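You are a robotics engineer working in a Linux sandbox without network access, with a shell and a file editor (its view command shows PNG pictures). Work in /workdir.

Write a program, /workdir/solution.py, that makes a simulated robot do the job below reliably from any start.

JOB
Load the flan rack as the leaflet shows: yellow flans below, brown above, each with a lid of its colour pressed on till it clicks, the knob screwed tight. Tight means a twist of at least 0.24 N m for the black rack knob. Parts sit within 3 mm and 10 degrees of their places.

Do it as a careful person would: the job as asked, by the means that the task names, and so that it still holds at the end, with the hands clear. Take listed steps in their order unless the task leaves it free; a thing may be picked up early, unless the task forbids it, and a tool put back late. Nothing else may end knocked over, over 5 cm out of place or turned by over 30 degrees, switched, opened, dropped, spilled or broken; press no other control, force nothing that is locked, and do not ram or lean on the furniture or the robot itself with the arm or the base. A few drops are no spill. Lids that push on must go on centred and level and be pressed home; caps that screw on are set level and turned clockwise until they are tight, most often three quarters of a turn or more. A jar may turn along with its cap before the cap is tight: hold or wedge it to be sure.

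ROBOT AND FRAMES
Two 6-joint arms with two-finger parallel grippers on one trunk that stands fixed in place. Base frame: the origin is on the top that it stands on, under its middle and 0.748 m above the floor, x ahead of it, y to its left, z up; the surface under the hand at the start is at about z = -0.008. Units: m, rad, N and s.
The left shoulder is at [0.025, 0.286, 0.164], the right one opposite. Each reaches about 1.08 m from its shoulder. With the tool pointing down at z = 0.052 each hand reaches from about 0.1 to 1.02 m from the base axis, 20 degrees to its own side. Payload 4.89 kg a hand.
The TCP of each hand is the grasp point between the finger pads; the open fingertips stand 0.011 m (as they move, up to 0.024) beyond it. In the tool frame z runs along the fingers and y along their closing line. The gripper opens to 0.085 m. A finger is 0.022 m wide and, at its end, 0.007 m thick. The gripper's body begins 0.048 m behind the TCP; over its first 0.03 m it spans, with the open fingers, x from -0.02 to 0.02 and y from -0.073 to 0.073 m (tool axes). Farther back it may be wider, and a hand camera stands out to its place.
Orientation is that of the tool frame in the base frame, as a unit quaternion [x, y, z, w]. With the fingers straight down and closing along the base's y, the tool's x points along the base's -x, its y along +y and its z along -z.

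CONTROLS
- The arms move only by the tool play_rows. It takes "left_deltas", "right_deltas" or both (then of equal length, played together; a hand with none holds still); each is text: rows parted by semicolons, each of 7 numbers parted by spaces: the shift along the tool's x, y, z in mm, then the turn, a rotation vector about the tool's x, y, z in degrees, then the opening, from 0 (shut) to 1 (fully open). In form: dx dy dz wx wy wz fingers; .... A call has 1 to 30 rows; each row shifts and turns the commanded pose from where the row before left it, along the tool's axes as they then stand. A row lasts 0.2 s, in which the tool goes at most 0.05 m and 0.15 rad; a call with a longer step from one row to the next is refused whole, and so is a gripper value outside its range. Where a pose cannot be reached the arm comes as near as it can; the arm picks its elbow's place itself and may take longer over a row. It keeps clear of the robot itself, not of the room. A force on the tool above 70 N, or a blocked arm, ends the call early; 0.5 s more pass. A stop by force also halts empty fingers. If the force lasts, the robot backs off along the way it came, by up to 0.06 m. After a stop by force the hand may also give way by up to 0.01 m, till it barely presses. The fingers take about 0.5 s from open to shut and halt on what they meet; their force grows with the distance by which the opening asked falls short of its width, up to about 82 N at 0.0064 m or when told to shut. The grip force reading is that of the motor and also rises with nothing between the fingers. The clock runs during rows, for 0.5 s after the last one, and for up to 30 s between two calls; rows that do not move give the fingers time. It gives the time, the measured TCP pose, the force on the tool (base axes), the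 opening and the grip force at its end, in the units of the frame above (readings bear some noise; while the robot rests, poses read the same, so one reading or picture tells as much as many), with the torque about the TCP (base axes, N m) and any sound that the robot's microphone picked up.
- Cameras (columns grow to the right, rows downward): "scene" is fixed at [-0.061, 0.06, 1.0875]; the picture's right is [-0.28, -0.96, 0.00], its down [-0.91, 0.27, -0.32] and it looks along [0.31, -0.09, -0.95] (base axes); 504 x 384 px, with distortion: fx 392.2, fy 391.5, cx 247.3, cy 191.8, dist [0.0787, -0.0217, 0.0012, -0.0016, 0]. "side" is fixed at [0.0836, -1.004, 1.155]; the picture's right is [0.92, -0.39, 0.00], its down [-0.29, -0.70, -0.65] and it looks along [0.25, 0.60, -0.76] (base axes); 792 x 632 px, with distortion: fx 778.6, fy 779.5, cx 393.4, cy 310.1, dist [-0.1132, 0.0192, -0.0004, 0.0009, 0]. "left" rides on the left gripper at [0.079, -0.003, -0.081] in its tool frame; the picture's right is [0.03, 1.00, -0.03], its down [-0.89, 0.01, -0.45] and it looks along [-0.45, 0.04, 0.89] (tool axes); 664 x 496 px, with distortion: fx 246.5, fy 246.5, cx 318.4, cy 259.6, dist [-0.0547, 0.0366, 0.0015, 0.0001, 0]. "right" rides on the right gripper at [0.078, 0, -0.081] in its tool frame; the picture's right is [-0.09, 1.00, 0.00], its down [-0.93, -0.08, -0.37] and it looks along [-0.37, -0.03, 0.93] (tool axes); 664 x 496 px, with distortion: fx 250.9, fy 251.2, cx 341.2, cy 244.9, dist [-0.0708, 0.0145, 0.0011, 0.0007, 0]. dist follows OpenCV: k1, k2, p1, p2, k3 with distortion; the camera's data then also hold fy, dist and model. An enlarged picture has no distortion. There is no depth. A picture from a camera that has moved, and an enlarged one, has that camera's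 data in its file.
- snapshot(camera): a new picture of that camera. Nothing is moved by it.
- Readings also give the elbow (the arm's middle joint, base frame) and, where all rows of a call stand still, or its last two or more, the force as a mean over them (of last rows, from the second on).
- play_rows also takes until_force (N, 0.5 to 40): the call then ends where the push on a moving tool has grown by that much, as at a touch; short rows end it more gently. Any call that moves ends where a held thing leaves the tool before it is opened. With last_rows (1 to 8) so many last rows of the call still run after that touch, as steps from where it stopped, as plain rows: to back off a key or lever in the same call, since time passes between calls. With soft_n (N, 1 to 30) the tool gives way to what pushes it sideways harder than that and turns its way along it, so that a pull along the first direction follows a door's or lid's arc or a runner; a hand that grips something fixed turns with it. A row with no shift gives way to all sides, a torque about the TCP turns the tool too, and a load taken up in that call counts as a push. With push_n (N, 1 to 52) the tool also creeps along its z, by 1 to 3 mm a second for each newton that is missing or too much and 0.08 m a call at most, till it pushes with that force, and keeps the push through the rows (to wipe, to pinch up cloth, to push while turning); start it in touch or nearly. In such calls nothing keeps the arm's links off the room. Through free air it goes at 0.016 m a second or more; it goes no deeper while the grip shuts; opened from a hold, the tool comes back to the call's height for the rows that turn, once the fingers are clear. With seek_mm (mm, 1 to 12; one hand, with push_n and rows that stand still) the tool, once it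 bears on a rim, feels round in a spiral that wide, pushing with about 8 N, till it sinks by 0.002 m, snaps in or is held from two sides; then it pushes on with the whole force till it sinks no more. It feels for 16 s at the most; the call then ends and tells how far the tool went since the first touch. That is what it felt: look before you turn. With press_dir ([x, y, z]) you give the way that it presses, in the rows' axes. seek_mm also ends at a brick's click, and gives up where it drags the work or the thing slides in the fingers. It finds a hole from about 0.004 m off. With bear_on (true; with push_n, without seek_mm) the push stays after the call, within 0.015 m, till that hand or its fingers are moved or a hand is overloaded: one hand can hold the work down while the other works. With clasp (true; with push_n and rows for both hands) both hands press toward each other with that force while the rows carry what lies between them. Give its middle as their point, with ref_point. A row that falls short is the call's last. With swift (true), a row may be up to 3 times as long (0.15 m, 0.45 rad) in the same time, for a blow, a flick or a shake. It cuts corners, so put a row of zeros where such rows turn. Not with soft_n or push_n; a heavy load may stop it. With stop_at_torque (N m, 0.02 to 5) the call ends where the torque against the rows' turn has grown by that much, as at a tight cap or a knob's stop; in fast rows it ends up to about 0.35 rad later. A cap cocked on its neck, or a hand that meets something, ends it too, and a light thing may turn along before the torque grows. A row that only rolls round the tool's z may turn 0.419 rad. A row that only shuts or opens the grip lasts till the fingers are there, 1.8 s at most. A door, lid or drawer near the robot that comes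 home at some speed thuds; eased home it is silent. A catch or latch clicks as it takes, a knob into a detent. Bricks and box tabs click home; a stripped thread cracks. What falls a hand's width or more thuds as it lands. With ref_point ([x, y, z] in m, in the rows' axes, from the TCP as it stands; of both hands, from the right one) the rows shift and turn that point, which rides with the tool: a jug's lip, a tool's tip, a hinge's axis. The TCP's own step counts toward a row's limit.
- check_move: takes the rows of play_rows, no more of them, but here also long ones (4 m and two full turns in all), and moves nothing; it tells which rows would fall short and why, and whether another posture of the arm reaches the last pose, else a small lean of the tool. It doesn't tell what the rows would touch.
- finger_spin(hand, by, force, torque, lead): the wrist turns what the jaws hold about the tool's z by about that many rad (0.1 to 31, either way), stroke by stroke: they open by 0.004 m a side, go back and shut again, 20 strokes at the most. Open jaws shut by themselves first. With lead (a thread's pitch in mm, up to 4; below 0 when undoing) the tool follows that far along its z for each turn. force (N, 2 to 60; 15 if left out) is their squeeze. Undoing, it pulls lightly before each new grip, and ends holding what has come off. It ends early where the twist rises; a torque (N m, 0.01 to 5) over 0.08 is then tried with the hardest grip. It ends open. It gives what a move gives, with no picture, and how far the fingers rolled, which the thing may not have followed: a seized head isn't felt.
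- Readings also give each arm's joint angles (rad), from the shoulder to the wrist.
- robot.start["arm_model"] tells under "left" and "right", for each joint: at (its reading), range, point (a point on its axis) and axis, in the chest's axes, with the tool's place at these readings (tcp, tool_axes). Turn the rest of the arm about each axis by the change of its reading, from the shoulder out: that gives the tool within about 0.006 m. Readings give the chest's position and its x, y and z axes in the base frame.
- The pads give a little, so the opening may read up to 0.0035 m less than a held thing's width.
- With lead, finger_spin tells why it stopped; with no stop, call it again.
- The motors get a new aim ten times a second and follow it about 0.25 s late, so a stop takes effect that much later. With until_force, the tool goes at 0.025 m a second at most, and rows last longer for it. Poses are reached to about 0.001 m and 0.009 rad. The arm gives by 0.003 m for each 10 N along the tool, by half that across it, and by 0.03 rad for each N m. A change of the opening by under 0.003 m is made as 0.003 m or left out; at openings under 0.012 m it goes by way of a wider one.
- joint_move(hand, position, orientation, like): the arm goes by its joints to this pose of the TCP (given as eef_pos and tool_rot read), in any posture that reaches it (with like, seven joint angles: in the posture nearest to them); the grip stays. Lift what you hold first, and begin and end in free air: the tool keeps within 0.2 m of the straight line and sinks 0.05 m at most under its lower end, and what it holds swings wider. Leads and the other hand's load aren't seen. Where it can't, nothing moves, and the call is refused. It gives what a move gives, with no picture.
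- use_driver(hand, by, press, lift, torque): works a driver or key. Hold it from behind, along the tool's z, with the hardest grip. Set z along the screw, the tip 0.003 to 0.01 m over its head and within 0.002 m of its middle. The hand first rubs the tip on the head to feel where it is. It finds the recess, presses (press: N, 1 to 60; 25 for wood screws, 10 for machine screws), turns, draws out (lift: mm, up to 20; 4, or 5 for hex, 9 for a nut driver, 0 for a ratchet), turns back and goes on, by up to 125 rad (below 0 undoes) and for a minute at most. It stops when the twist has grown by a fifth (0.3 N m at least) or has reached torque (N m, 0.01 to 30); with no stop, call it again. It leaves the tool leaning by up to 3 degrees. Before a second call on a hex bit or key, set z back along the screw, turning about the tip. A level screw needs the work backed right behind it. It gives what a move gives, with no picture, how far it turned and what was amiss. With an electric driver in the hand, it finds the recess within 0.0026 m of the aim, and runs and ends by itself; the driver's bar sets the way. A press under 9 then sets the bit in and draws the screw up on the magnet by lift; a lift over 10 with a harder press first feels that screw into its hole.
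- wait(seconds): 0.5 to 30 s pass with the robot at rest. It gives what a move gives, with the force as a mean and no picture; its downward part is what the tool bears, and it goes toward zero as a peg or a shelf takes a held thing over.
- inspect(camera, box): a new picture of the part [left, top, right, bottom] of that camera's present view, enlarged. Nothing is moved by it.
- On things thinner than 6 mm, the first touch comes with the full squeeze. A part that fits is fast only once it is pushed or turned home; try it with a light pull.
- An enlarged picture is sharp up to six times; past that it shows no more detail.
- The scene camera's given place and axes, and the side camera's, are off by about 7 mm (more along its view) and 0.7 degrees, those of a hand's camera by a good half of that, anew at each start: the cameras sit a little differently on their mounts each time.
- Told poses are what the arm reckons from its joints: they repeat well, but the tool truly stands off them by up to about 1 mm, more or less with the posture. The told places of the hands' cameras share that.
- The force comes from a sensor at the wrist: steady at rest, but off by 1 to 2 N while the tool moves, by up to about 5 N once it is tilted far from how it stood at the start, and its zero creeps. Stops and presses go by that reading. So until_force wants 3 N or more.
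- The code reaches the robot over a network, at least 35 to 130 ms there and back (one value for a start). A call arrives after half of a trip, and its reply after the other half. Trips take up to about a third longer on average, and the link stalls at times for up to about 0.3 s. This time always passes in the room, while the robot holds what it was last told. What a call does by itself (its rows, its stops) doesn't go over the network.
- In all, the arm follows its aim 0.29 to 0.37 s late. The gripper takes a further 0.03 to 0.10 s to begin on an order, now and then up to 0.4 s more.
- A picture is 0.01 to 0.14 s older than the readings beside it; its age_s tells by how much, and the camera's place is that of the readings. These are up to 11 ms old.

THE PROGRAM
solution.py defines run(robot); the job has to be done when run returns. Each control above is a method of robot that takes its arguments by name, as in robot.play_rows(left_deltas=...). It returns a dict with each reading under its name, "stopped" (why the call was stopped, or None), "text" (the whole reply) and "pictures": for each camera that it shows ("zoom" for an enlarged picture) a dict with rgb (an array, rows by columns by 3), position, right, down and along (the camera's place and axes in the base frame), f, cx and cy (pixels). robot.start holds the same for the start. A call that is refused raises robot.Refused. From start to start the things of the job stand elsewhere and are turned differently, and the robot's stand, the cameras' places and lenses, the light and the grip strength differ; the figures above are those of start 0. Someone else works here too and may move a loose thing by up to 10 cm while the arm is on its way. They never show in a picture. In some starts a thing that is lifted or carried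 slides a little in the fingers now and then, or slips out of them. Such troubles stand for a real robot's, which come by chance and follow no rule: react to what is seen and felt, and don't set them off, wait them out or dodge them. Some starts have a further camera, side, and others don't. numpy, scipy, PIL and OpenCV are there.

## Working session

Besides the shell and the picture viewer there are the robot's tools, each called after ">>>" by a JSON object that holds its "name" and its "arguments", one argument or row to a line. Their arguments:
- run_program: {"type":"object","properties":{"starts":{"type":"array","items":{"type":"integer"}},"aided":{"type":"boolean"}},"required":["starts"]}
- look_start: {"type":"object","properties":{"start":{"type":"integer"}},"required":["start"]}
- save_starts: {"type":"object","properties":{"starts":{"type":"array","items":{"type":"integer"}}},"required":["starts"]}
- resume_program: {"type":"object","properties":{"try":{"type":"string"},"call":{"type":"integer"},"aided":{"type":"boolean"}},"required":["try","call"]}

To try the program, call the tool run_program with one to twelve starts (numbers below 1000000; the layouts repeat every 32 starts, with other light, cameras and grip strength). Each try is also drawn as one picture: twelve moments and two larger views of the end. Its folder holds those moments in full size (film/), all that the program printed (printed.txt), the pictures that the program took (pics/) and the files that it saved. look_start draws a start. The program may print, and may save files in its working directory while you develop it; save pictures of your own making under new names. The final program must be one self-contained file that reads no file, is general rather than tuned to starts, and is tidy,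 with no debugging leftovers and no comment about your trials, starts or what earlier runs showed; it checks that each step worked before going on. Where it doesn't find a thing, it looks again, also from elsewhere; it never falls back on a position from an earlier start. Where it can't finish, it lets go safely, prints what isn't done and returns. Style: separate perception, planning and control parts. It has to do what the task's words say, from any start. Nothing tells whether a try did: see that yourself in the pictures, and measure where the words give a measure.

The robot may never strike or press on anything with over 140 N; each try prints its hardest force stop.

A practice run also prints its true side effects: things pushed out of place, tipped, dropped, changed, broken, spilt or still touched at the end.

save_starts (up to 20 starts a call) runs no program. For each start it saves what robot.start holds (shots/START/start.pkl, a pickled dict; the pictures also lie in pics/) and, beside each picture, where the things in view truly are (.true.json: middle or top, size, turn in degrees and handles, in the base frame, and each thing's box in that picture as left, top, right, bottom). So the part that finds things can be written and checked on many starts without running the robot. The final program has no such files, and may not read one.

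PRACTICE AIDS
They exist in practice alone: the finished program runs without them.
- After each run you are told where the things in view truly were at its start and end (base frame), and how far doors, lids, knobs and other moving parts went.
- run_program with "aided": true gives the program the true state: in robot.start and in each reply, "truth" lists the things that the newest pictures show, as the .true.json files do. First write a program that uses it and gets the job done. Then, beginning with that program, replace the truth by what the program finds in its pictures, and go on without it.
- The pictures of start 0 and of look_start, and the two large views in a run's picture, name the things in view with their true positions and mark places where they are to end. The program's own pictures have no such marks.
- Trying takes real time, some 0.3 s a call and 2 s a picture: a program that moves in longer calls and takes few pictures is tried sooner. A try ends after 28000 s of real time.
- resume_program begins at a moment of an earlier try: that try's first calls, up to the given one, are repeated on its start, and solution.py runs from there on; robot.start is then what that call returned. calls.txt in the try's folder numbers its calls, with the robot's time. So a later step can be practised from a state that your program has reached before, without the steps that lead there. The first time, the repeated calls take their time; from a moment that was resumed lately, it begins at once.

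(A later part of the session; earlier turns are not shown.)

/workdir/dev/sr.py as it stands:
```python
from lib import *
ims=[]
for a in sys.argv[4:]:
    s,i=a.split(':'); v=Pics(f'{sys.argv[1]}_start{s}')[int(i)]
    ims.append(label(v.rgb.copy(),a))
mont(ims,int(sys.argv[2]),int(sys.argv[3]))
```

```bash
cd /workdir; cat src/b_perception.py
```

```text
# ======================================================================================
# Perception: camera views, calibration, and matching the shapes' edges to pictures
# ======================================================================================

def sample(image, pixels):
    pixels = np.asarray(pixels, np.float32)
    values = cv2.remap(image, pixels.reshape(len(pixels), -1, 2), None, cv2.INTER_LINEAR,
                       borderMode=cv2.BORDER_REPLICATE)
    return values.reshape(*pixels.shape[:-1], -1)


class View:
    """A picture and the camera that took it; a hand camera also knows its own hand."""

    def __init__(self, picture, mount_error=Pose(), hand=None, opening=FULL_OPENING):
        axes = np.column_stack([picture["right"], picture["down"], picture["along"]])
        self.told = Pose(picture["position"], Rotation.from_matrix(axes).as_matrix())
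        self.picture, self.camera = picture, self.told @ mount_error
        self.rgb = np.ascontiguousarray(picture["rgb"], np.uint8)
        self.size = np.array(self.rgb.shape[1::-1])
        self.focal = np.array([picture["f"], picture.get("fy", picture["f"])])
        self.middle = np.array([picture["cx"], picture["cy"]]) - 0.5
        self.distortion = np.array(picture.get("dist", np.zeros(5)))[:4]
        self.hand, self.opening = hand, opening
        self.tones = cv2.GaussianBlur(np.log(self.rgb.astype(np.float32) + 20), (0, 0), 0.8)

    def remounted(self, mount_error):
        return View(self.picture, mount_error, self.hand, self.opening)

    def project(self, points):
        local = self.camera.inward(points)
        depth = np.maximum(local[..., 2], 1 * MM)
        x, y = local[..., 0] / depth, local[..., 1] / depth
        k1, k2, p1, p2 = self.distortion
        r2 = x * x + y * y
        radial = 1 + k1 * r2 + k2 * r2 * r2
        bent = np.stack([x * radial + 2 * p1 * x * y + p2 * (r2 + 2 * x * x),
                         y * radial + 2 * p2 * x * y + p1 * (r2 + 2 * y * y)], -1)
        return np.where((r2 < 2)[..., None], bent * self.focal + self.middle, -1e3)

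    @cached_property
    def clear(self):
        """The part of the picture that the hand does not cover."""
        mask = np.zeros(self.rgb.shape[:2], np.uint8)
        mask[3:-3, 3:-3] = 255
        if self.hand is not None:
            for box in corners(hand_boxes(self.opening)[:7] + [[-1 * MM], [1 * MM]]):
                local = self.camera.inward(self.hand.outward(box))
                flat = local[:, :2] / np.maximum(local[:, 2:], 1 * MM)
                r2 = np.minimum((flat ** 2).sum(1, keepdims=True), 1)
                pixels = flat * (1 + self.distortion[0] * r2) * self.focal + self.middle
                cv2.fillConvexPoly(mask, cv2.convexHull(pixels.astype(np.int32)), 0)
        return mask

    def sees(self, points, owner=None, others=()):
        """Which points lie in the picture, hidden neither by the hand nor by the given things."""
        seen = sample(self.clear, self.project(points))[..., 0] > 128
        for thing in [*others, owner] if owner else others:
            seen &= ~hidden_by(thing, points, self.camera.p, thing is owner)
        return seen


def hidden_by(thing, points, eye, own):
    """Which points the thing's solids hide from the eye; a solid does not hide its own edges."""
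    start = thing.pose.inward(points)
    ray = thing.pose.inward(eye) - start
    hidden = np.zeros(len(points), bool)
    for x, y, radius, bottom, top in thing.solids:
        offset = start[:, :2] - (x, y)
        enter, leave = np.sort([(z - start[:, 2]) / (ray[:, 2] + 1e-9) for z in (bottom, top)], 0).clip(0, 1)
        nearest = -(offset * ray[:, :2]).sum(1) / np.maximum((ray[:, :2] ** 2).sum(1), 1e-12)
        miss = np.linalg.norm(offset + np.clip(nearest, enter, leave)[:, None] * ray[:, :2], axis=1)
        on_it = (np.linalg.norm(offset, axis=1) < radius + 1.5 * MM) & (start[:, 2] > bottom - 0.5 * MM)
        hidden |= (leave > enter) & (miss < radius + 0.5 * MM) & ~(on_it & own)
    return hidden


def ground_grid(centre, half, step):
    x, y = (c + np.arange(-round(h / step), round(h / step) + 1) * step
            for c, h in zip(centre[:2], np.broadcast_to(half, 2)))
    return np.stack(np.meshgrid(x, y, [centre[2]]), -1)[:, :, 0]


def track_marks(views, centre):
    """Sight lines (view, mark, xyz in the camera's axes) to marks near the table; zero if unseen."""
    step, window = 0.7 * MM, (31, 31)
    grid = ground_grid(centre, 0.22, step)
    maps = []
    for view in views:
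        grey = sample(view.tones, view.project(grid)).mean(2)
        grey -= cv2.GaussianBlur(grey, (0, 0), 5)
        grey /= np.sqrt(cv2.GaussianBlur(grey * grey, (0, 0), 8) + 0.008 ** 2)
        maps.append(np.clip(128 + 50 * grey * view.sees(grid), 0, 255).astype(np.uint8))
    marks = cv2.goodFeaturesToTrack(maps[0], 700, 0.01, 12, blockSize=15)
    if marks is None:
        raise Setback("the table shows no marks to calibrate a camera by")
    sights = np.zeros((len(views), len(marks), 3))
    for view, image, sight in zip(views, maps, sights):
        found, ok, _ = cv2.calcOpticalFlowPyrLK(maps[0], image, marks, None, winSize=window, maxLevel=3)
        for k in np.flatnonzero(ok):
            a, b = (cv2.getRectSubPix(m, window, at[k, 0].tolist()) for m, at in ((maps[0], marks), (image, found)))
            if b.std() > 5 and cv2.matchTemplate(a, b, cv2.TM_CCOEFF_NORMED)[0, 0] > 0.8:
                sight[k] = unit(view.camera.inward(grid[0, 0] + np.append(found[k, 0], 0) * step))
    return sights[:, sights.any(2).sum(0) >= 3]


def calibrate(views, centre):
    """How a hand camera truly sits on its mount, and the table's height, from views of the table."""
    sights = track_marks(views, centre)
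    seen = sights.any(2)
    if seen.shape[1] < 15:
        raise Setback("too few marks on the table to calibrate a camera by")

    def intersect(x):
        cameras = [view.told @ Pose(x[:3], turn(x[3:])) for view in views]
        eyes = np.array([camera.p for camera in cameras])
        rays = np.einsum("vij,vnj->vni", [camera.R for camera in cameras], sights)
        across = (np.eye(3) - rays[..., None] * rays[..., None, :]) * seen[..., None, None]
        marks = np.linalg.solve(across.sum(0), np.einsum("vnij,vj->ni", across, eyes)[..., None])[..., 0]
        return marks, np.einsum("vnij,vnj->vni", across, unit(marks - eyes[:, None]))

    def residuals(x):
        return np.concatenate([intersect(x)[1][seen].ravel() / 1e-3, x[:3] / (10 * MM), x[3:] / DEG])

    x = least_squares(residuals, np.zeros(6), loss="soft_l1", x_scale=1e-3).x
    x = least_squares(residuals, x, loss="cauchy", x_scale=1e-3).x
    marks, misses = intersect(x)
    heights = marks[np.linalg.norm(misses, axis=2).max(0) < 3e-3, 2]
    if len(heights) < 10:
        raise Setback("the views of a hand camera do not agree")
    close = np.abs(heights - heights[:, None]) < 1 * MM
    return Pose(x[:3], turn(x[3:])), np.median(heights[close[close.sum(1).argmax()]])


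def edge_directions(views, grid, step, contrast=0.04):
    """Mean over the views of the edges' doubled directions, laid onto a level grid."""
    total, count = np.zeros((*grid.shape[:2], 2), np.float32), np.zeros(grid.shape[:2], np.float32)
    for view in views:
        cell = step * view.focal[0] / max(view.camera.p[2] - grid[0, 0, 2], 0.03)
        pixels = view.project(grid)
        tones = sample(cv2.GaussianBlur(view.tones, (0, 0), 0.5 * cell), pixels)
        gx, gy = (cv2.Sobel(tones, cv2.CV_32F, k, 1 - k, scale=1 / 8) for k in (1, 0))
        xx, yy, xy = (gx * gx).sum(2), (gy * gy).sum(2), (gx * gy).sum(2)
        steep = np.clip((unit(view.camera.p - grid)[..., 2] - 0.45) / 0.25, 0, 1)
        seen = steep * (sample(view.clear, pixels)[..., 0] > 128)
        total += np.stack([xx - yy, 2 * xy], -1) * (seen / (xx + yy + contrast ** 2))[..., None]
        count += seen
    return total / np.maximum(count, min(len(views) / 2, 1.5))[..., None]


def scan(views, kind, centre, half, step, scale=1.0, count=1):
    """The best matches for a level thing whose underside lies at the centre's height."""
    shape = SHAPES[kind]
    grid = ground_grid(centre, half, step)
    level = np.abs(shape.tangents[:, 2]) < 0.1
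    if len(views) == 1:
        level &= shape.facing @ (views[0].camera.p - centre) >= 0
    layers = [(level & (shape.points[:, 2] == z), edge_directions(views, grid + UP * z * scale, step))
              for z in np.unique(shape.points[level, 2])]
    reach = int(np.linalg.norm(shape.points[:, :2], axis=1).max() * scale / step) + 2
    yaws = np.arange(0, shape.period, 1.5 / reach) if shape.period else [0.0]
    best, best_yaw = np.full(grid.shape[:2], -1, np.float32), np.zeros(grid.shape[:2])
    for yaw in yaws:
        cells = np.rint(shape.points @ turn(UP * yaw).T * scale / step).astype(int) + reach
        doubled = 2 * (np.arctan2(shape.tangents[:, 1], shape.tangents[:, 0]) + yaw)
        score = np.zeros_like(best)
        for (chosen, directions), (k, wave) in product(layers, enumerate((np.cos, np.sin))):
            kernel = np.zeros((2 * reach + 1, 2 * reach + 1), np.float32)
            np.add.at(kernel, (cells[chosen, 1], cells[chosen, 0]), -wave(doubled[chosen]) / level.sum())
            score += cv2.filter2D(directions[..., k], -1, kernel, borderType=cv2.BORDER_CONSTANT)
        best_yaw[score > best] = yaw
        best = np.maximum(best, score)
    found = []
    for _ in range(count):
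        cell = np.unravel_index(best.argmax(), best.shape)
        found.append(Thing(kind, Pose.upright(grid[cell], best_yaw[cell]), scale, score=float(best[cell])))
        cv2.circle(best, (int(cell[1]), int(cell[0])), reach, -1, -1)
    return found


def silhouette(thing, eye):
    """Where an overturned thing's visible edges show on the level of its centre, and their doubled directions."""
    shape, pose = thing.shape_from(eye), thing.pose
    points = pose.outward(shape.points * thing.scale)
    seen = ((points - eye) @ pose.R * shape.facing).sum(1) <= 0
    rays = (points - eye)[seen]
    places, tangents = (v - rays * v[:, 2:] / rays[:, 2:]
                        for v in (points[seen] - thing.centre, shape.tangents[seen] @ pose.R.T))
    return places, -heading(2 * bearing(tangents.T))[:, :2]


def sweep(views, thing, lean, centre, half):
    """Yields matches for an overturned thing, the best first; its outline is drawn anew for each tile of the table."""
    step, tile, border = 2 * MM, 32, 30
    guesses = [thing.resting(centre, yaw, lean) for yaw in np.arange(0, 360, 15 if lean < 3 else 360) * DEG]
    grid = ground_grid(guesses[0].centre, np.add(half, border * step), step)
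    scores, weights = np.zeros((len(guesses), *grid.shape[:2]), np.float32), np.zeros(grid.shape[:2], np.float32)
    for view in views:
        windows = sliding_window_view(edge_directions([view], grid, step), (tile, tile), (0, 1))
        for row, column in product(*(range(border, size - border, tile) for size in windows.shape[:2])):
            area, seen = np.s_[row:row + tile, column:column + tile], windows[row, column].any(0)
            weights[area] += seen
            for guess, score in zip(guesses, scores) if seen.any() else ():
                places, directions = silhouette(guess, view.camera.p - grid[area].mean((0, 1)) + guess.centre)
                x, y, _ = np.rint(places / step).astype(int).clip(-border, border).T
                score[area] += np.tensordot(directions, windows[row + y, column + x]) / len(places)
    score = scores.max(0) / np.maximum(weights, 2)
    while score.max() > 0.2:
        row, column = map(int, np.unravel_index(score.argmax(), score.shape))
        guess = guesses[scores[:, row, column].argmax()]
        yield guess.at(guess.pose.shifted(grid[row, column] - guess.centre))
        cv2.circle(score, (column, row), 4, -1, -1)


def changed_places(views, earlier_views, grid):
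    """The points of a level grid at which the views differ from earlier ones taken from the same places."""
    total, count = np.zeros((2, *grid.shape[:2]), np.float32)
    for now, then in zip(views, earlier_views):
        seen = now.sees(grid) & then.sees(grid) & (unit(now.camera.p - grid)[..., 2] > 0.5)
        change = sample(now.tones, now.project(grid)) - sample(then.tones, then.project(grid))
        change = cv2.GaussianBlur(change, (0, 0), 2) - cv2.GaussianBlur(change, (0, 0), 15)
        total += seen * np.minimum((change ** 2).sum(2) / 0.2 ** 2, 1)
        count += seen
    return grid[cv2.GaussianBlur(total / np.maximum(count, 2), (0, 0), 4) > 0.25]


def edge_hits(view, thing, others, reach):
    """The picture's edges near the thing's visible ones.

    For each visible edge sample: how it moves across the sight line as the thing shifts, turns and
    grows, and the offsets and strengths of the picture's edges along that way. Also the pixel's size.
    """
    shape, pose = thing.shape_from(view.camera.p), thing.pose
    points, tangents = pose.outward(shape.points * thing.scale), shape.tangents @ pose.R.T
    rays = points - view.camera.p
    pixel = np.linalg.norm(rays.mean(0)) / view.focal[0]
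    seen = ((rays @ pose.R * shape.facing).sum(1) <= 0) & view.sees(points, thing, others)
    if seen.sum() < 8:
        return None
    points, tangents, normals = points[seen], tangents[seen], unit(np.cross(rays, tangents))[seen]
    step = max(0.7 * pixel, 0.1 * MM)
    offsets = np.arange(-int(reach / step) - 4, int(reach / step) + 5) * step
    probes = points[:, None] + normals[:, None] * offsets[:, None]
    profile = np.mean([sample(view.tones, view.project(probes + tangents[:, None] * k * step))
                       for k in (-2, 0, 2)], 0)
    slope = np.linalg.norm(gaussian_filter1d(profile, 1.0, axis=1, order=1), axis=2)
    before, here, after = slope[:, :-2], slope[:, 1:-1], slope[:, 2:]
    peak = (here > before) & (here >= after)
    between = peak * 0.5 * (after - before) / np.maximum(2 * here - before - after, 1e-9)
    strength = peak * here ** 2 / (here ** 2 + 0.02 ** 2) * np.sqrt(here / (slope.max(1, keepdims=True) + 1e-9))
    arms = points - pose.p
    motion = np.column_stack([normals, np.cross(arms, normals), (arms * normals).sum(1)])
    return motion, offsets[1:-1] + between * step, strength, pixel


def slack(across, up, lean=0.0, yaw=0.0, scale=0.0):
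    """How far a fit may be expected to stray from its first guess (mm, degrees, fraction)."""
    return np.diag([across * MM, across * MM, up * MM, lean * DEG, lean * DEG, yaw * DEG, scale])


def fit(things, views, freedom, others=(), blur=2.0 * MM):
    """Moves things, as one body about the first one's origin, until their edges match the pictures.

    The columns of freedom are the ways it may move. The score tells how much of the edges is found.
    """
    strayed, score = np.zeros(freedom.shape[1]), 0.0
    for width in np.geomspace(blur, 0.25 * MM, 5):
        origin = things[0].pose.p
        hits = []
        for view, thing in product(views, things):
< truncated lines 272-392 >
        self.table, self.fixtures = 0.0, np.zeros((0, 3))
        self.rack, self.loose, self.trays, self.walls = [], [], [], []
        self.first_views, self.first_places, self.likely_places = [], [], None

    @property
    def middle(self):
        return np.array([0.38, 0.0, self.table])

    @property
    def foot(self):
        return self.rack[0]

    @property
    def post(self):
        return self.rack[1]

    @property
    def scale(self):
        return self.foot.scale

    def besides(self, *things):
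        return [thing for thing in self.rack + self.loose if thing not in things]

    def on_rack(self, kind, colour=None):
        return [thing for thing in self.rack if thing.kind == kind and colour in (None, thing.colour)]

    def from_post(self, point):
        return np.linalg.norm((point - self.foot.pose.p)[:2])

    def inside_rim(self, point):
        """How far a point lies inside the rim of a tray."""
        return max((np.min(half - np.abs(pose.inward(point)[:2])) for pose, half in self.trays), default=0)

    def ground(self, point):
        """The place under a point, on a tray's floor or on the table."""
        return np.array([*point[:2], self.table + (self.inside_rim(point) > 0) * TRAY_FLOOR * MM])

    def levels(self, thing):
        """The heights at which the thing may stand flat: on other things or in a seat, else on table, tray or rim."""
        point = thing.pose.p
        if point[2] - self.table > (9 if self.from_post(point) < self.foot.radius else 16) * MM:
            seats = [seat for seat in self.open_seats(thing.kind) if 1.5 * MM < seat.gap(thing.pose)[0] < 7 * MM]
            return np.array([pose.p[2] for pose in (thing.pose, *seats)])
        if len(self.trays) == 2 and abs(self.inside_rim(point)) > 20 * MM:
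            return self.ground(point)[2:]
        return self.table + np.array([0, TRAY_FLOOR, TRAY_RIM - 0.7]) * MM

    def open_seats(self, kind):
        """The poses on the rack that wait for a part of this kind."""
        tiers, size = self.on_rack("tier"), self.scale * MM
        if kind == "flan":
            seats = [tier.pose @ Pose(cup * size) for tier in tiers[-1:] for cup in CUPS + UP * CUP_FLOOR]
        elif kind == "lid":
            seats = [flan.pose.raised((FLAN_HEIGHT - LID_OVERLAP) * size) for flan in self.on_rack("flan")]
        else:
            height = THREAD_START if kind == "knob" else TIER_SEAT + len(tiers) * TIER_HEIGHT
            seats = [self.foot.pose @ Pose.upright(UP * height * size, 30 * DEG * (kind == "guard"))]
        return [seat for seat in seats if all(seat.gap(thing.pose)[0] > 0.02 for thing in self.on_rack(kind))]

    def adopt(self, thing):
        """Counts a loose thing to the rack if it sits in an open seat; the knob may be any way down its thread."""
        for seat in self.open_seats(thing.kind):
            off = seat.inverse() @ thing.pose
            twist = wrap(off.yaw, thing.shape.period) if thing.shape.period else 0.0
            if (np.hypot(*off.p[:2]) < 3.5 * MM and off.lean < 7 * DEG and abs(twist) < 7 * DEG
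                    and (-12 if thing.kind == "knob" else -5) * MM < off.p[2] < 5 * MM):
                play = off.p * {"flan": (1, 1, 0), "lid": (1, 1, 0), "knob": UP}.get(thing.kind, 0)
                thing.pose = seat @ Pose.upright(play, off.yaw)
                self.loose.remove(thing)
                self.rack.append(thing)
                return True
        return False

    # ---- keeping up with things from close by

    def match(self, thing, views, others):
        thing = replace(thing, scale=self.scale)
        if thing.overturned:
            return locate_overturned(thing, views, others)
        return locate(thing, self.levels(thing), views, others)

    def follow(self, thing, view, earlier=()):
        """Updates the thing's pose from a new view, and from earlier ones too if it has not moved since."""
        others = self.besides(thing)
        found = self.match(thing, [view], others)
        if thing.kind in ("lid", "knob") and found.score < 0.75:
            flipped = self.match(found.flipped(), [view], others)
            if flipped.score > max(found.score + 0.05, 0.55):
                found = flipped
        if found.score < self.LEAST_SCORE + (0.14 if np.linalg.norm(found.centre - thing.centre) > 10 * MM else 0):
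            raise Setback(f"the {thing} is not where it was")
        if earlier and found.pose.lean > DEG and found.pose.near(thing.pose, 4 * MM, 5 * DEG):
            found, = fit([found], [*earlier, view], slack(2, 2, 3, 2, 0.005), others, 1 * MM)
        thing.pose, thing.scale = found.pose, found.scale

    def follow_rack(self, views, others=()):
        moved = fit(self.rack, views, slack(2, 0, 0, 2 if self.on_rack("tier") else 0.3), others, 2.5 * MM)
        if moved[0].score < 0.27:
            raise Setback("the rack is not where it was")
        self.move_rack(moved[0].pose)

    def rack_at(self, pose):
        foot = self.foot.pose
        return [thing.at(thing.pose.turned(UP * (pose.yaw - foot.yaw), foot.p).shifted(pose.p - foot.p))
                for thing in self.rack]

    def move_rack(self, pose):
        for thing, moved in zip(self.rack, self.rack_at(pose)):
            thing.pose = moved.pose

    def follow_flan(self, flan, view, others):
        """Finds where a flan sits within the play of its cup."""
        flan.pose = fit([flan], [view], slack(0.7, 0), [*self.besides(flan), *others], 1.5 * MM)[0].pose

    def follow_knob(self, knob, view):
        """Finds how far down its thread the knob is."""
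        guesses = [knob.at(self.foot.pose.raised((THREAD_START - depth) * self.scale * MM)) for depth in range(0, 12, 2)]
        found = best(fit([guess], [view], slack(0.3, 1, scale=0.005), blur=1 * MM)[0] for guess in guesses)
        if found.score < self.LEAST_SCORE:
            self.rack.remove(knob)
            raise Setback("the knob is not on its thread")
        knob.pose = found.pose

    def check_around(self, point, view):
        """Makes sure that the loose parts in plain sight round a point have stayed in their places."""
        for thing in self.loose:
            others = self.besides(thing)
            if np.linalg.norm(thing.pose.p - point) < 0.2 and view.sees(thing.surface(), None, others).mean() > 0.8:
                if fit([thing], [view], slack(2, 2, 3, 2), others)[0].score < 0.3:
                    raise Setback(f"the {thing} is not where it was")

    # ---- finding everything anew

    def find_rack(self, views):
        """Finds the rack roughly, from views of the whole table."""
        if not self.on_rack("tier"):
            guess = scan(views, "foot", self.middle, self.HALF_SIZE, 2 * MM)
            foot, = fit(guess, views, slack(4, 0, scale=0.03), blur=3 * MM)
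            self.rack = [foot, replace(foot, kind="post")]
        else:
            freedom = slack(3, 0, 0, 5)
            foot = fit(self.rack, views, freedom, blur=3 * MM)[0]
            if foot.score < self.LEAST_SCORE + 0.1:
                places = scan(views, "foot", foot.pose.p, 0.2, 2 * MM, self.scale, 2)
                poses = [Pose.upright(place.pose.p, yaw * DEG) for place, yaw in product(places, range(0, 360, 12))]
                foot = best([foot, *(fit(self.rack_at(pose), views, freedom, blur=3 * MM)[0] for pose in poses)])
        if foot.score < self.LEAST_SCORE:
            raise Setback("the rack is not in sight")
        self.move_rack(foot.pose)

    def measure_rack(self, views):
        """Finds the rack exactly; while it is bare, which way the post's flats face and the size of the set.

        The flats are so narrow that what is left of the camera's offset has to be taken out on the way.
        """
        if self.on_rack("tier"):
            self.follow_rack(views)
            return
        freedom = slack(1.5, 0.5, 0, 20, 0.01)
        for _ in range(3):
            trials = [fit(self.rack_at(Pose.upright(self.foot.pose.p, yaw)), views, freedom, blur=1 * MM)
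                      for yaw in np.arange(0, 120, 20) * DEG]
            self.rack = fit(max(trials, key=lambda things: things[0].score), views, freedom, blur=0.5 * MM)
            offsets = [(self.foot.pose.p - fit(self.rack, [view], slack(1, 1), blur=1 * MM)[0].pose.p) @ view.camera.R
                       for view in views]
            for view in views:
                view.camera = view.camera @ Pose(np.mean(offsets, 0))
        self.move_rack(self.foot.pose.levelled(self.table))

    def find_fixtures(self, views):
        """Finds the leaflet's stand, which tells where the walls are, the basket with its heap, and the trays."""
        leaflet, = scan(views, "leaflet", self.middle + [0.17, 0, 0], (0.2, 0.45), 4 * MM)
        front = Pose.upright(leaflet.pose.p, wrap(leaflet.pose.yaw, np.pi))
        stand = best(fit([leaflet.at(front @ Pose([0, y * MM, 0]))], views, slack(8, 0, 0, 2), blur=3 * MM)[0]
                     for y in (-16, 0, 16)).pose
        basket, = scan(views, "basket", stand.outward([-0.115, 0.505, 0]), (0.24, 0.2), 4 * MM)
        trays = [tray for tray in scan(views, "tray", self.middle, self.HALF_SIZE, 4 * MM, count=3)
                 if tray.score > 0.3 and tray.pose.gap(basket.pose)[0] > 0.12]
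        self.trays = [rim_outline(views, tray) for tray in trays[:2]]
        points = [rim_points(*tray, [(0, TRAY_RIM), (4, TRAY_RIM), (7, TRAY_FLOOR + 1)]) for tray in self.trays]
        points.append(rim_points(*rim_outline(views, basket), [(3, 35), (0, 56), (25, 75), (50, 90), (75, 90)]))
        face = [line((0.57 * z, -216, z), (0.57 * z, 216, z), spacing=15) for z in range(0, 275, 15)]
        sides = [line((0.57 * z, y, z), (160, y, z), spacing=8) for z in range(0, 275, 8) for y in (-216, 216)]
        wall_box = [line((125, -400, z), (125, 30, z), spacing=15) for z in range(580, 750, 20)]
        self.fixtures = np.vstack([*points, stand.outward(np.vstack(face + sides + wall_box)[:, :3] * MM)])
        self.walls = [stand @ Pose.upright(place, facing * DEG) for place, facing in self.WALLS]

    def missing(self, kind):
        return self.PARTS[kind] - sum(thing.kind == kind for thing in self.besides())

    def doubtful(self, kind):
        """The loose parts of a kind that were not plainly seen, the weakest last."""
        things = [thing for thing in self.loose if thing.kind == kind and thing.score < self.PLAIN_ON_TABLE[kind]]
        return sorted(things, key=lambda thing: -thing.score)

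    def narrow_search(self, views):
        """Seen from the same places as at first, parts are only where they were or where something has changed."""
        self.likely_places = None
        if self.first_views and views[0].camera.near(self.first_views[0].camera, 10 * MM, 3 * DEG):
            grid = ground_grid(self.middle + UP * 20 * MM, self.HALF_SIZE, 2 * MM)
            self.likely_places = np.vstack([changed_places(views, self.first_views, grid), *self.first_places])

    def find_parts(self, views):
        """Looks for all parts that are missing; flans and lids look alike, so the better match goes first."""
        self.narrow_search(views)
        for kinds, level, step in ((["guard"], 0, 1.8), (["tier"], 0, 1.8), (["flan", "lid"], 5, 1.8), (["knob"], 0, 1.4)):
            guesses = [guess for kind in kinds if self.missing(kind)
                       for guess in scan(views, kind, self.middle + UP * level * MM, self.HALF_SIZE, step * MM, self.scale, 16)]
            for guess in sorted(guesses, key=lambda guess: -guess.score):
                if self.missing(guess.kind) and guess.score > 0.35 and self.is_vacant(guess.pose.p):
                    self.examine(guess, steep_views(views, guess))
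        if not self.first_views:
            self.first_views, self.first_places = views, [thing.centre for thing in self.besides()]

    def is_vacant(self, point, ignored=()):
        """Whether a part that has not been found yet may lie at a point."""
        column = point + UP * np.arange(4)[:, None] * 5 * MM
        return ((self.likely_places is None or np.hypot(*(self.likely_places - point)[:, :2].T).min() < 8 * MM)
                and all(wall.inward(point)[0] < -0.03 for wall in self.walls)
                and all(thing.distances(column).min() > 5 * MM for thing in self.besides(*ignored)))

    def examine(self, guess, views):
        """Takes a guess among the loose parts if its edges bear it out."""
        guess = guess.at(Pose(self.ground(guess.pose.p), guess.pose.R))
        flat, = fit([guess], views, slack(3, 0, 0, 5), self.rack, 3 * MM)
        free, = fit([guess], views, slack(4, 5, 8, 5), self.rack, 3 * MM)
        thing = free if free.score > flat.score + 0.08 and free.pose.p[2] > self.table - 2 * MM else flat
        if thing.kind in ("flan", "lid"):
            thing.colour = colour_of(thing, views)
        if thing.score > self.LEAST_SCORE:
            self.loose.append(thing)

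    def find_in_seats(self, views, kind, colour):
        """Looks whether a part that is not plainly on the table lies in an open seat, maybe askew."""
        doubtful = self.doubtful(kind)
        for seat in self.open_seats(kind):
            thing = locate(Thing(kind, seat, self.scale, colour), seat.p[2:], views, self.rack)
            if thing.score > self.LEAST_IN_SEAT[kind] and (self.missing(kind) or doubtful):
                if not self.missing(kind):
                    self.loose.remove(doubtful.pop())
                self.loose.append(thing)
                self.adopt(thing)

    def find_overturned(self, views, kind):
        """Looks whether a round part that was not plainly seen lies on its side or upside down."""
        if kind not in ROUND_PARTS or not (self.missing(kind) or self.doubtful(kind)):
            return
        unsure, guesses = [thing for other in ROUND_PARTS for thing in self.doubtful(other)], []
        for lean in ROUND_PARTS[kind][-1]:
            matches = sweep(views, Thing(kind, Pose(), self.scale), lean * DEG, self.middle + UP * 3 * MM, self.HALF_SIZE)
            guesses += islice((guess for guess in matches if self.is_vacant(self.ground(guess.centre), unsure)), 5)
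        found = best([Thing(kind, Pose()), *(fit([guess], steep_views(views, guess), slack(4, 4, 8, 10), self.rack, 3 * MM)[0]
                                             for guess in guesses)])
        mistaken = [thing for thing in unsure if np.linalg.norm(thing.centre - found.centre) < 20 * MM]
        if not self.missing(kind) and all(thing.kind != kind for thing in mistaken):
            mistaken += self.doubtful(kind)[-1:]
        if found.score > max([0.48, *(thing.score for thing in mistaken)]) + 0.04:
            self.loose = [thing for thing in self.loose if thing not in mistaken]
            colours = [thing.colour for thing in self.besides() if thing.kind == kind]
            self.loose.append(replace(found, colour=min("yellow", "brown", key=colours.count) if colours else ""))
```

```bash
cd /workdir; sed -n 270,395p src/b_perception.py
```

```text
        hits = []
        for view, thing in product(views, things):
            hit = edge_hits(view, thing, [t for t in (*things, *others) if t is not thing], 2.5 * width + 0.5 * MM)
            if hit:
                lever, motion = thing.pose.p - origin, hit[0]
                motion[:, 3:] += np.column_stack([np.cross(lever, motion[:, :3]), motion[:, :3] @ lever])
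                hits.append((motion @ freedom, *hit[1:]))
        if not hits:
            break
        step = np.zeros_like(strayed)
        for _ in range(8):
            stiffness, pull, found = np.eye(len(step)), -strayed, []
            for motion, offsets, strength, pixel in hits:
                spread = max(width, 0.8 * pixel)
                match = strength * np.exp(-0.5 * ((offsets - (motion @ step)[:, None]) / spread) ** 2)
                total = match.sum(1)
                weight = 0.1 / (total + 0.2) / spread ** 2
                stiffness = stiffness + motion.T @ (motion * (total * weight)[:, None])
                pull = pull + motion.T @ ((match * offsets).sum(1) * weight)
                found.append(match.max(1))
            step = np.linalg.solve(stiffness, pull)
        strayed, change, score = strayed + step, freedom @ step, np.concatenate(found).mean()
        things = [replace(t, scale=t.scale * (1 + change[6]),
                          pose=t.pose.shifted((t.pose.p - origin) * change[6]).turned(change[3:6], origin).shifted(change[:3]))
                  for t in things]
    return [replace(t, score=score) for t in things]


def steep_views(views, thing):
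    return [view for view in views if unit(view.camera.p - thing.pose.p)[2] > 0.5]


def best(things):
    return max(things, key=lambda thing: thing.score)


def locate(thing, levels, views, others):
    """The thing as found near its last known pose: flat at one of the levels, unless it clearly leans."""
    guesses = []
    for level in levels:
        guess = thing.at(thing.pose.levelled(level))
        match, = scan(views, thing.kind, guess.pose.p, thing.radius + 10 * MM, 1 * MM, thing.scale)
        twist = wrap(match.pose.yaw - guess.pose.yaw, thing.shape.period) if thing.shape.period else 0.0
        guesses += [guess, thing.at(Pose.upright(match.pose.p, guess.pose.yaw + twist))]
    flat = best(fit([guess], views, slack(1.5, 1, 0, 3), others, 1.5 * MM)[0] for guess in guesses)
    leaning = best(fit([guess], views, slack(4, 4, 8, 3), others, 3 * MM)[0] for guess in (thing, flat))
    rise = min(levels - flat.pose.p[2], key=abs)
    on_rim = flat.pose.p[2] + rise > levels.min() + (TRAY_FLOOR + 1) * MM
    if leaning.pose.lean > 3.5 * DEG and leaning.score > flat.score + (0.01 if on_rim else 0.1):
        return leaning
    sight = np.mean([unit(view.camera.p - flat.top) for view in views], 0)
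    flat = flat.at(flat.pose.shifted(sight / sight[2] * rise))
    return fit([flat], views, slack(1.5, 0, 0, 3, 0.01), others, 1 * MM)[0]


def locate_overturned(thing, views, others):
    """The thing as found near its last known pose, on its side or upside down."""
    guesses = [thing.at(thing.pose.shifted(by * 5 * MM)) for by in (0, UP, *heading(THIRDS))]
    found = best(fit([guess], views, slack(4, 3, 8, 8), others, 3 * MM)[0] for guess in guesses)
    return fit([found], views, slack(2, 2, 4, 4), others, 1.5 * MM)[0]


def locate_held(thing, view, others):
    """The thing in the hand; it has slid or tipped in the fingers only if that matches clearly better."""
    still, = fit([thing], [view], slack(0.8, 0.1, 0.5, 1), others, 1 * MM)
    guesses = [thing.at(thing.pose.shifted(view.hand.R[:, 2] * slide * MM)) for slide in (0, -4, 4, 8)]
    slid, tipped = (best(fit([guess], [view], slack(3, 3, lean, 3), others, 2.5 * MM)[0] for guess in guesses)
                    for lean in (0, 5))
    return max((still, 0), (slid, 0.04), (tipped, 0.1), key=lambda option: option[0].score - option[1])[0]


def colour_of(thing, views):
    """Yellow or brown, by how much greener than blue its top is against the brightest parts of the pictures."""
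    points = thing.top + circle(17, -3, spacing=4)[:, :3] * MM
    tints = []
    for view in views:
        seen = view.sees(points) & (unit(view.camera.p - points)[:, 2] > 0.6)
        if seen.mean() > 0.5:
            white = np.percentile(view.rgb[::4, ::4], 95, axis=(0, 1))
            _, green, blue = (sample(view.rgb, view.project(points[seen])) / white).T
            tints.append(np.median(green - blue))
    if not tints:
        return "unknown"
    return "yellow" if np.median(tints) > 0.22 else "brown"


def rim_outline(views, guess):
    """The pose of a tray or basket, and half its length and width."""
    half = guess.shape.points.max(0)
    grid = ground_grid(guess.pose.p + UP * half[2], 0.21, 1 * MM)
    directions = edge_directions(views, grid, 1 * MM, contrast=0.15)

    def side(yaw, k):
        angle = yaw + k * np.pi / 2
        offsets = half[k % 2] + np.arange(-20, 21) * MM
        along = heading(angle + np.pi / 2) * np.linspace(-0.7, 0.7, 40)[:, None] * half[1 - k % 2]
        points = guess.pose.p + heading(angle) * offsets[:, None, None] + along
        strength = (sample(directions, (points - grid[0, 0])[..., :2] / MM) @ heading(2 * angle)[:2]).mean(1)
        return strength.max(), offsets[strength.argmax()]

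    yaw = max(guess.pose.yaw + np.arange(-5, 5.1, 0.5) * DEG, key=lambda yaw: sum(side(yaw, k)[0] for k in range(4)))
    ahead, behind = np.reshape([side(yaw, k)[1] for k in range(4)], (2, 2))
    return Pose.upright(guess.pose.p, yaw) @ Pose([*(ahead - behind) / 2, 0]), (ahead + behind) / 2


def rim_points(pose, half, rings):
    """Points round a rim; each ring is set in by some mm and lies at some height in mm."""
    edges = [edge for inset, z in rings for edge in rectangle(*2 * (half / MM - inset), z, 0)]
    return pose.outward(np.vstack(edges)[:, :3] * MM)


class Scene:
    """What is known of the table: the rack with all that is on it, the loose parts and the fixtures."""

    PARTS = {"guard": 1, "tier": 2, "flan": 6, "lid": 6, "knob": 1}
    HALF_SIZE = (0.38, 0.62)
    # Seen from the leaflet's front edge: the back wall, the door on the right and the dresser on the left.
    WALLS = [((0.165, 0, 0), 0), ((0.19, -0.46, 0), -62), ((0, 0.8, 0), 90)]
    LEAST_SCORE = 0.38
    LEAST_IN_SEAT = {"guard": 0.3, "tier": 0.45, "flan": 0.33, "lid": 0.5, "knob": 0.33}
    PLAIN_ON_TABLE = {"guard": 0.55, "tier": 0.52, "flan": 0.58, "lid": 0.46, "knob": 0.65}

    def __init__(self):
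        self.table, self.fixtures = 0.0, np.zeros((0, 3))
        self.rack, self.loose, self.trays, self.walls = [], [], [], []
        self.first_views, self.first_places, self.likely_places = [], [], None
```

```bash
cd /workdir/dev; export OMP_NUM_THREADS=1 OPENBLAS_NUM_THREADS=1; python sr.py 036 3 500 26:38 26:39 26:40
```

```text
(no output)
```

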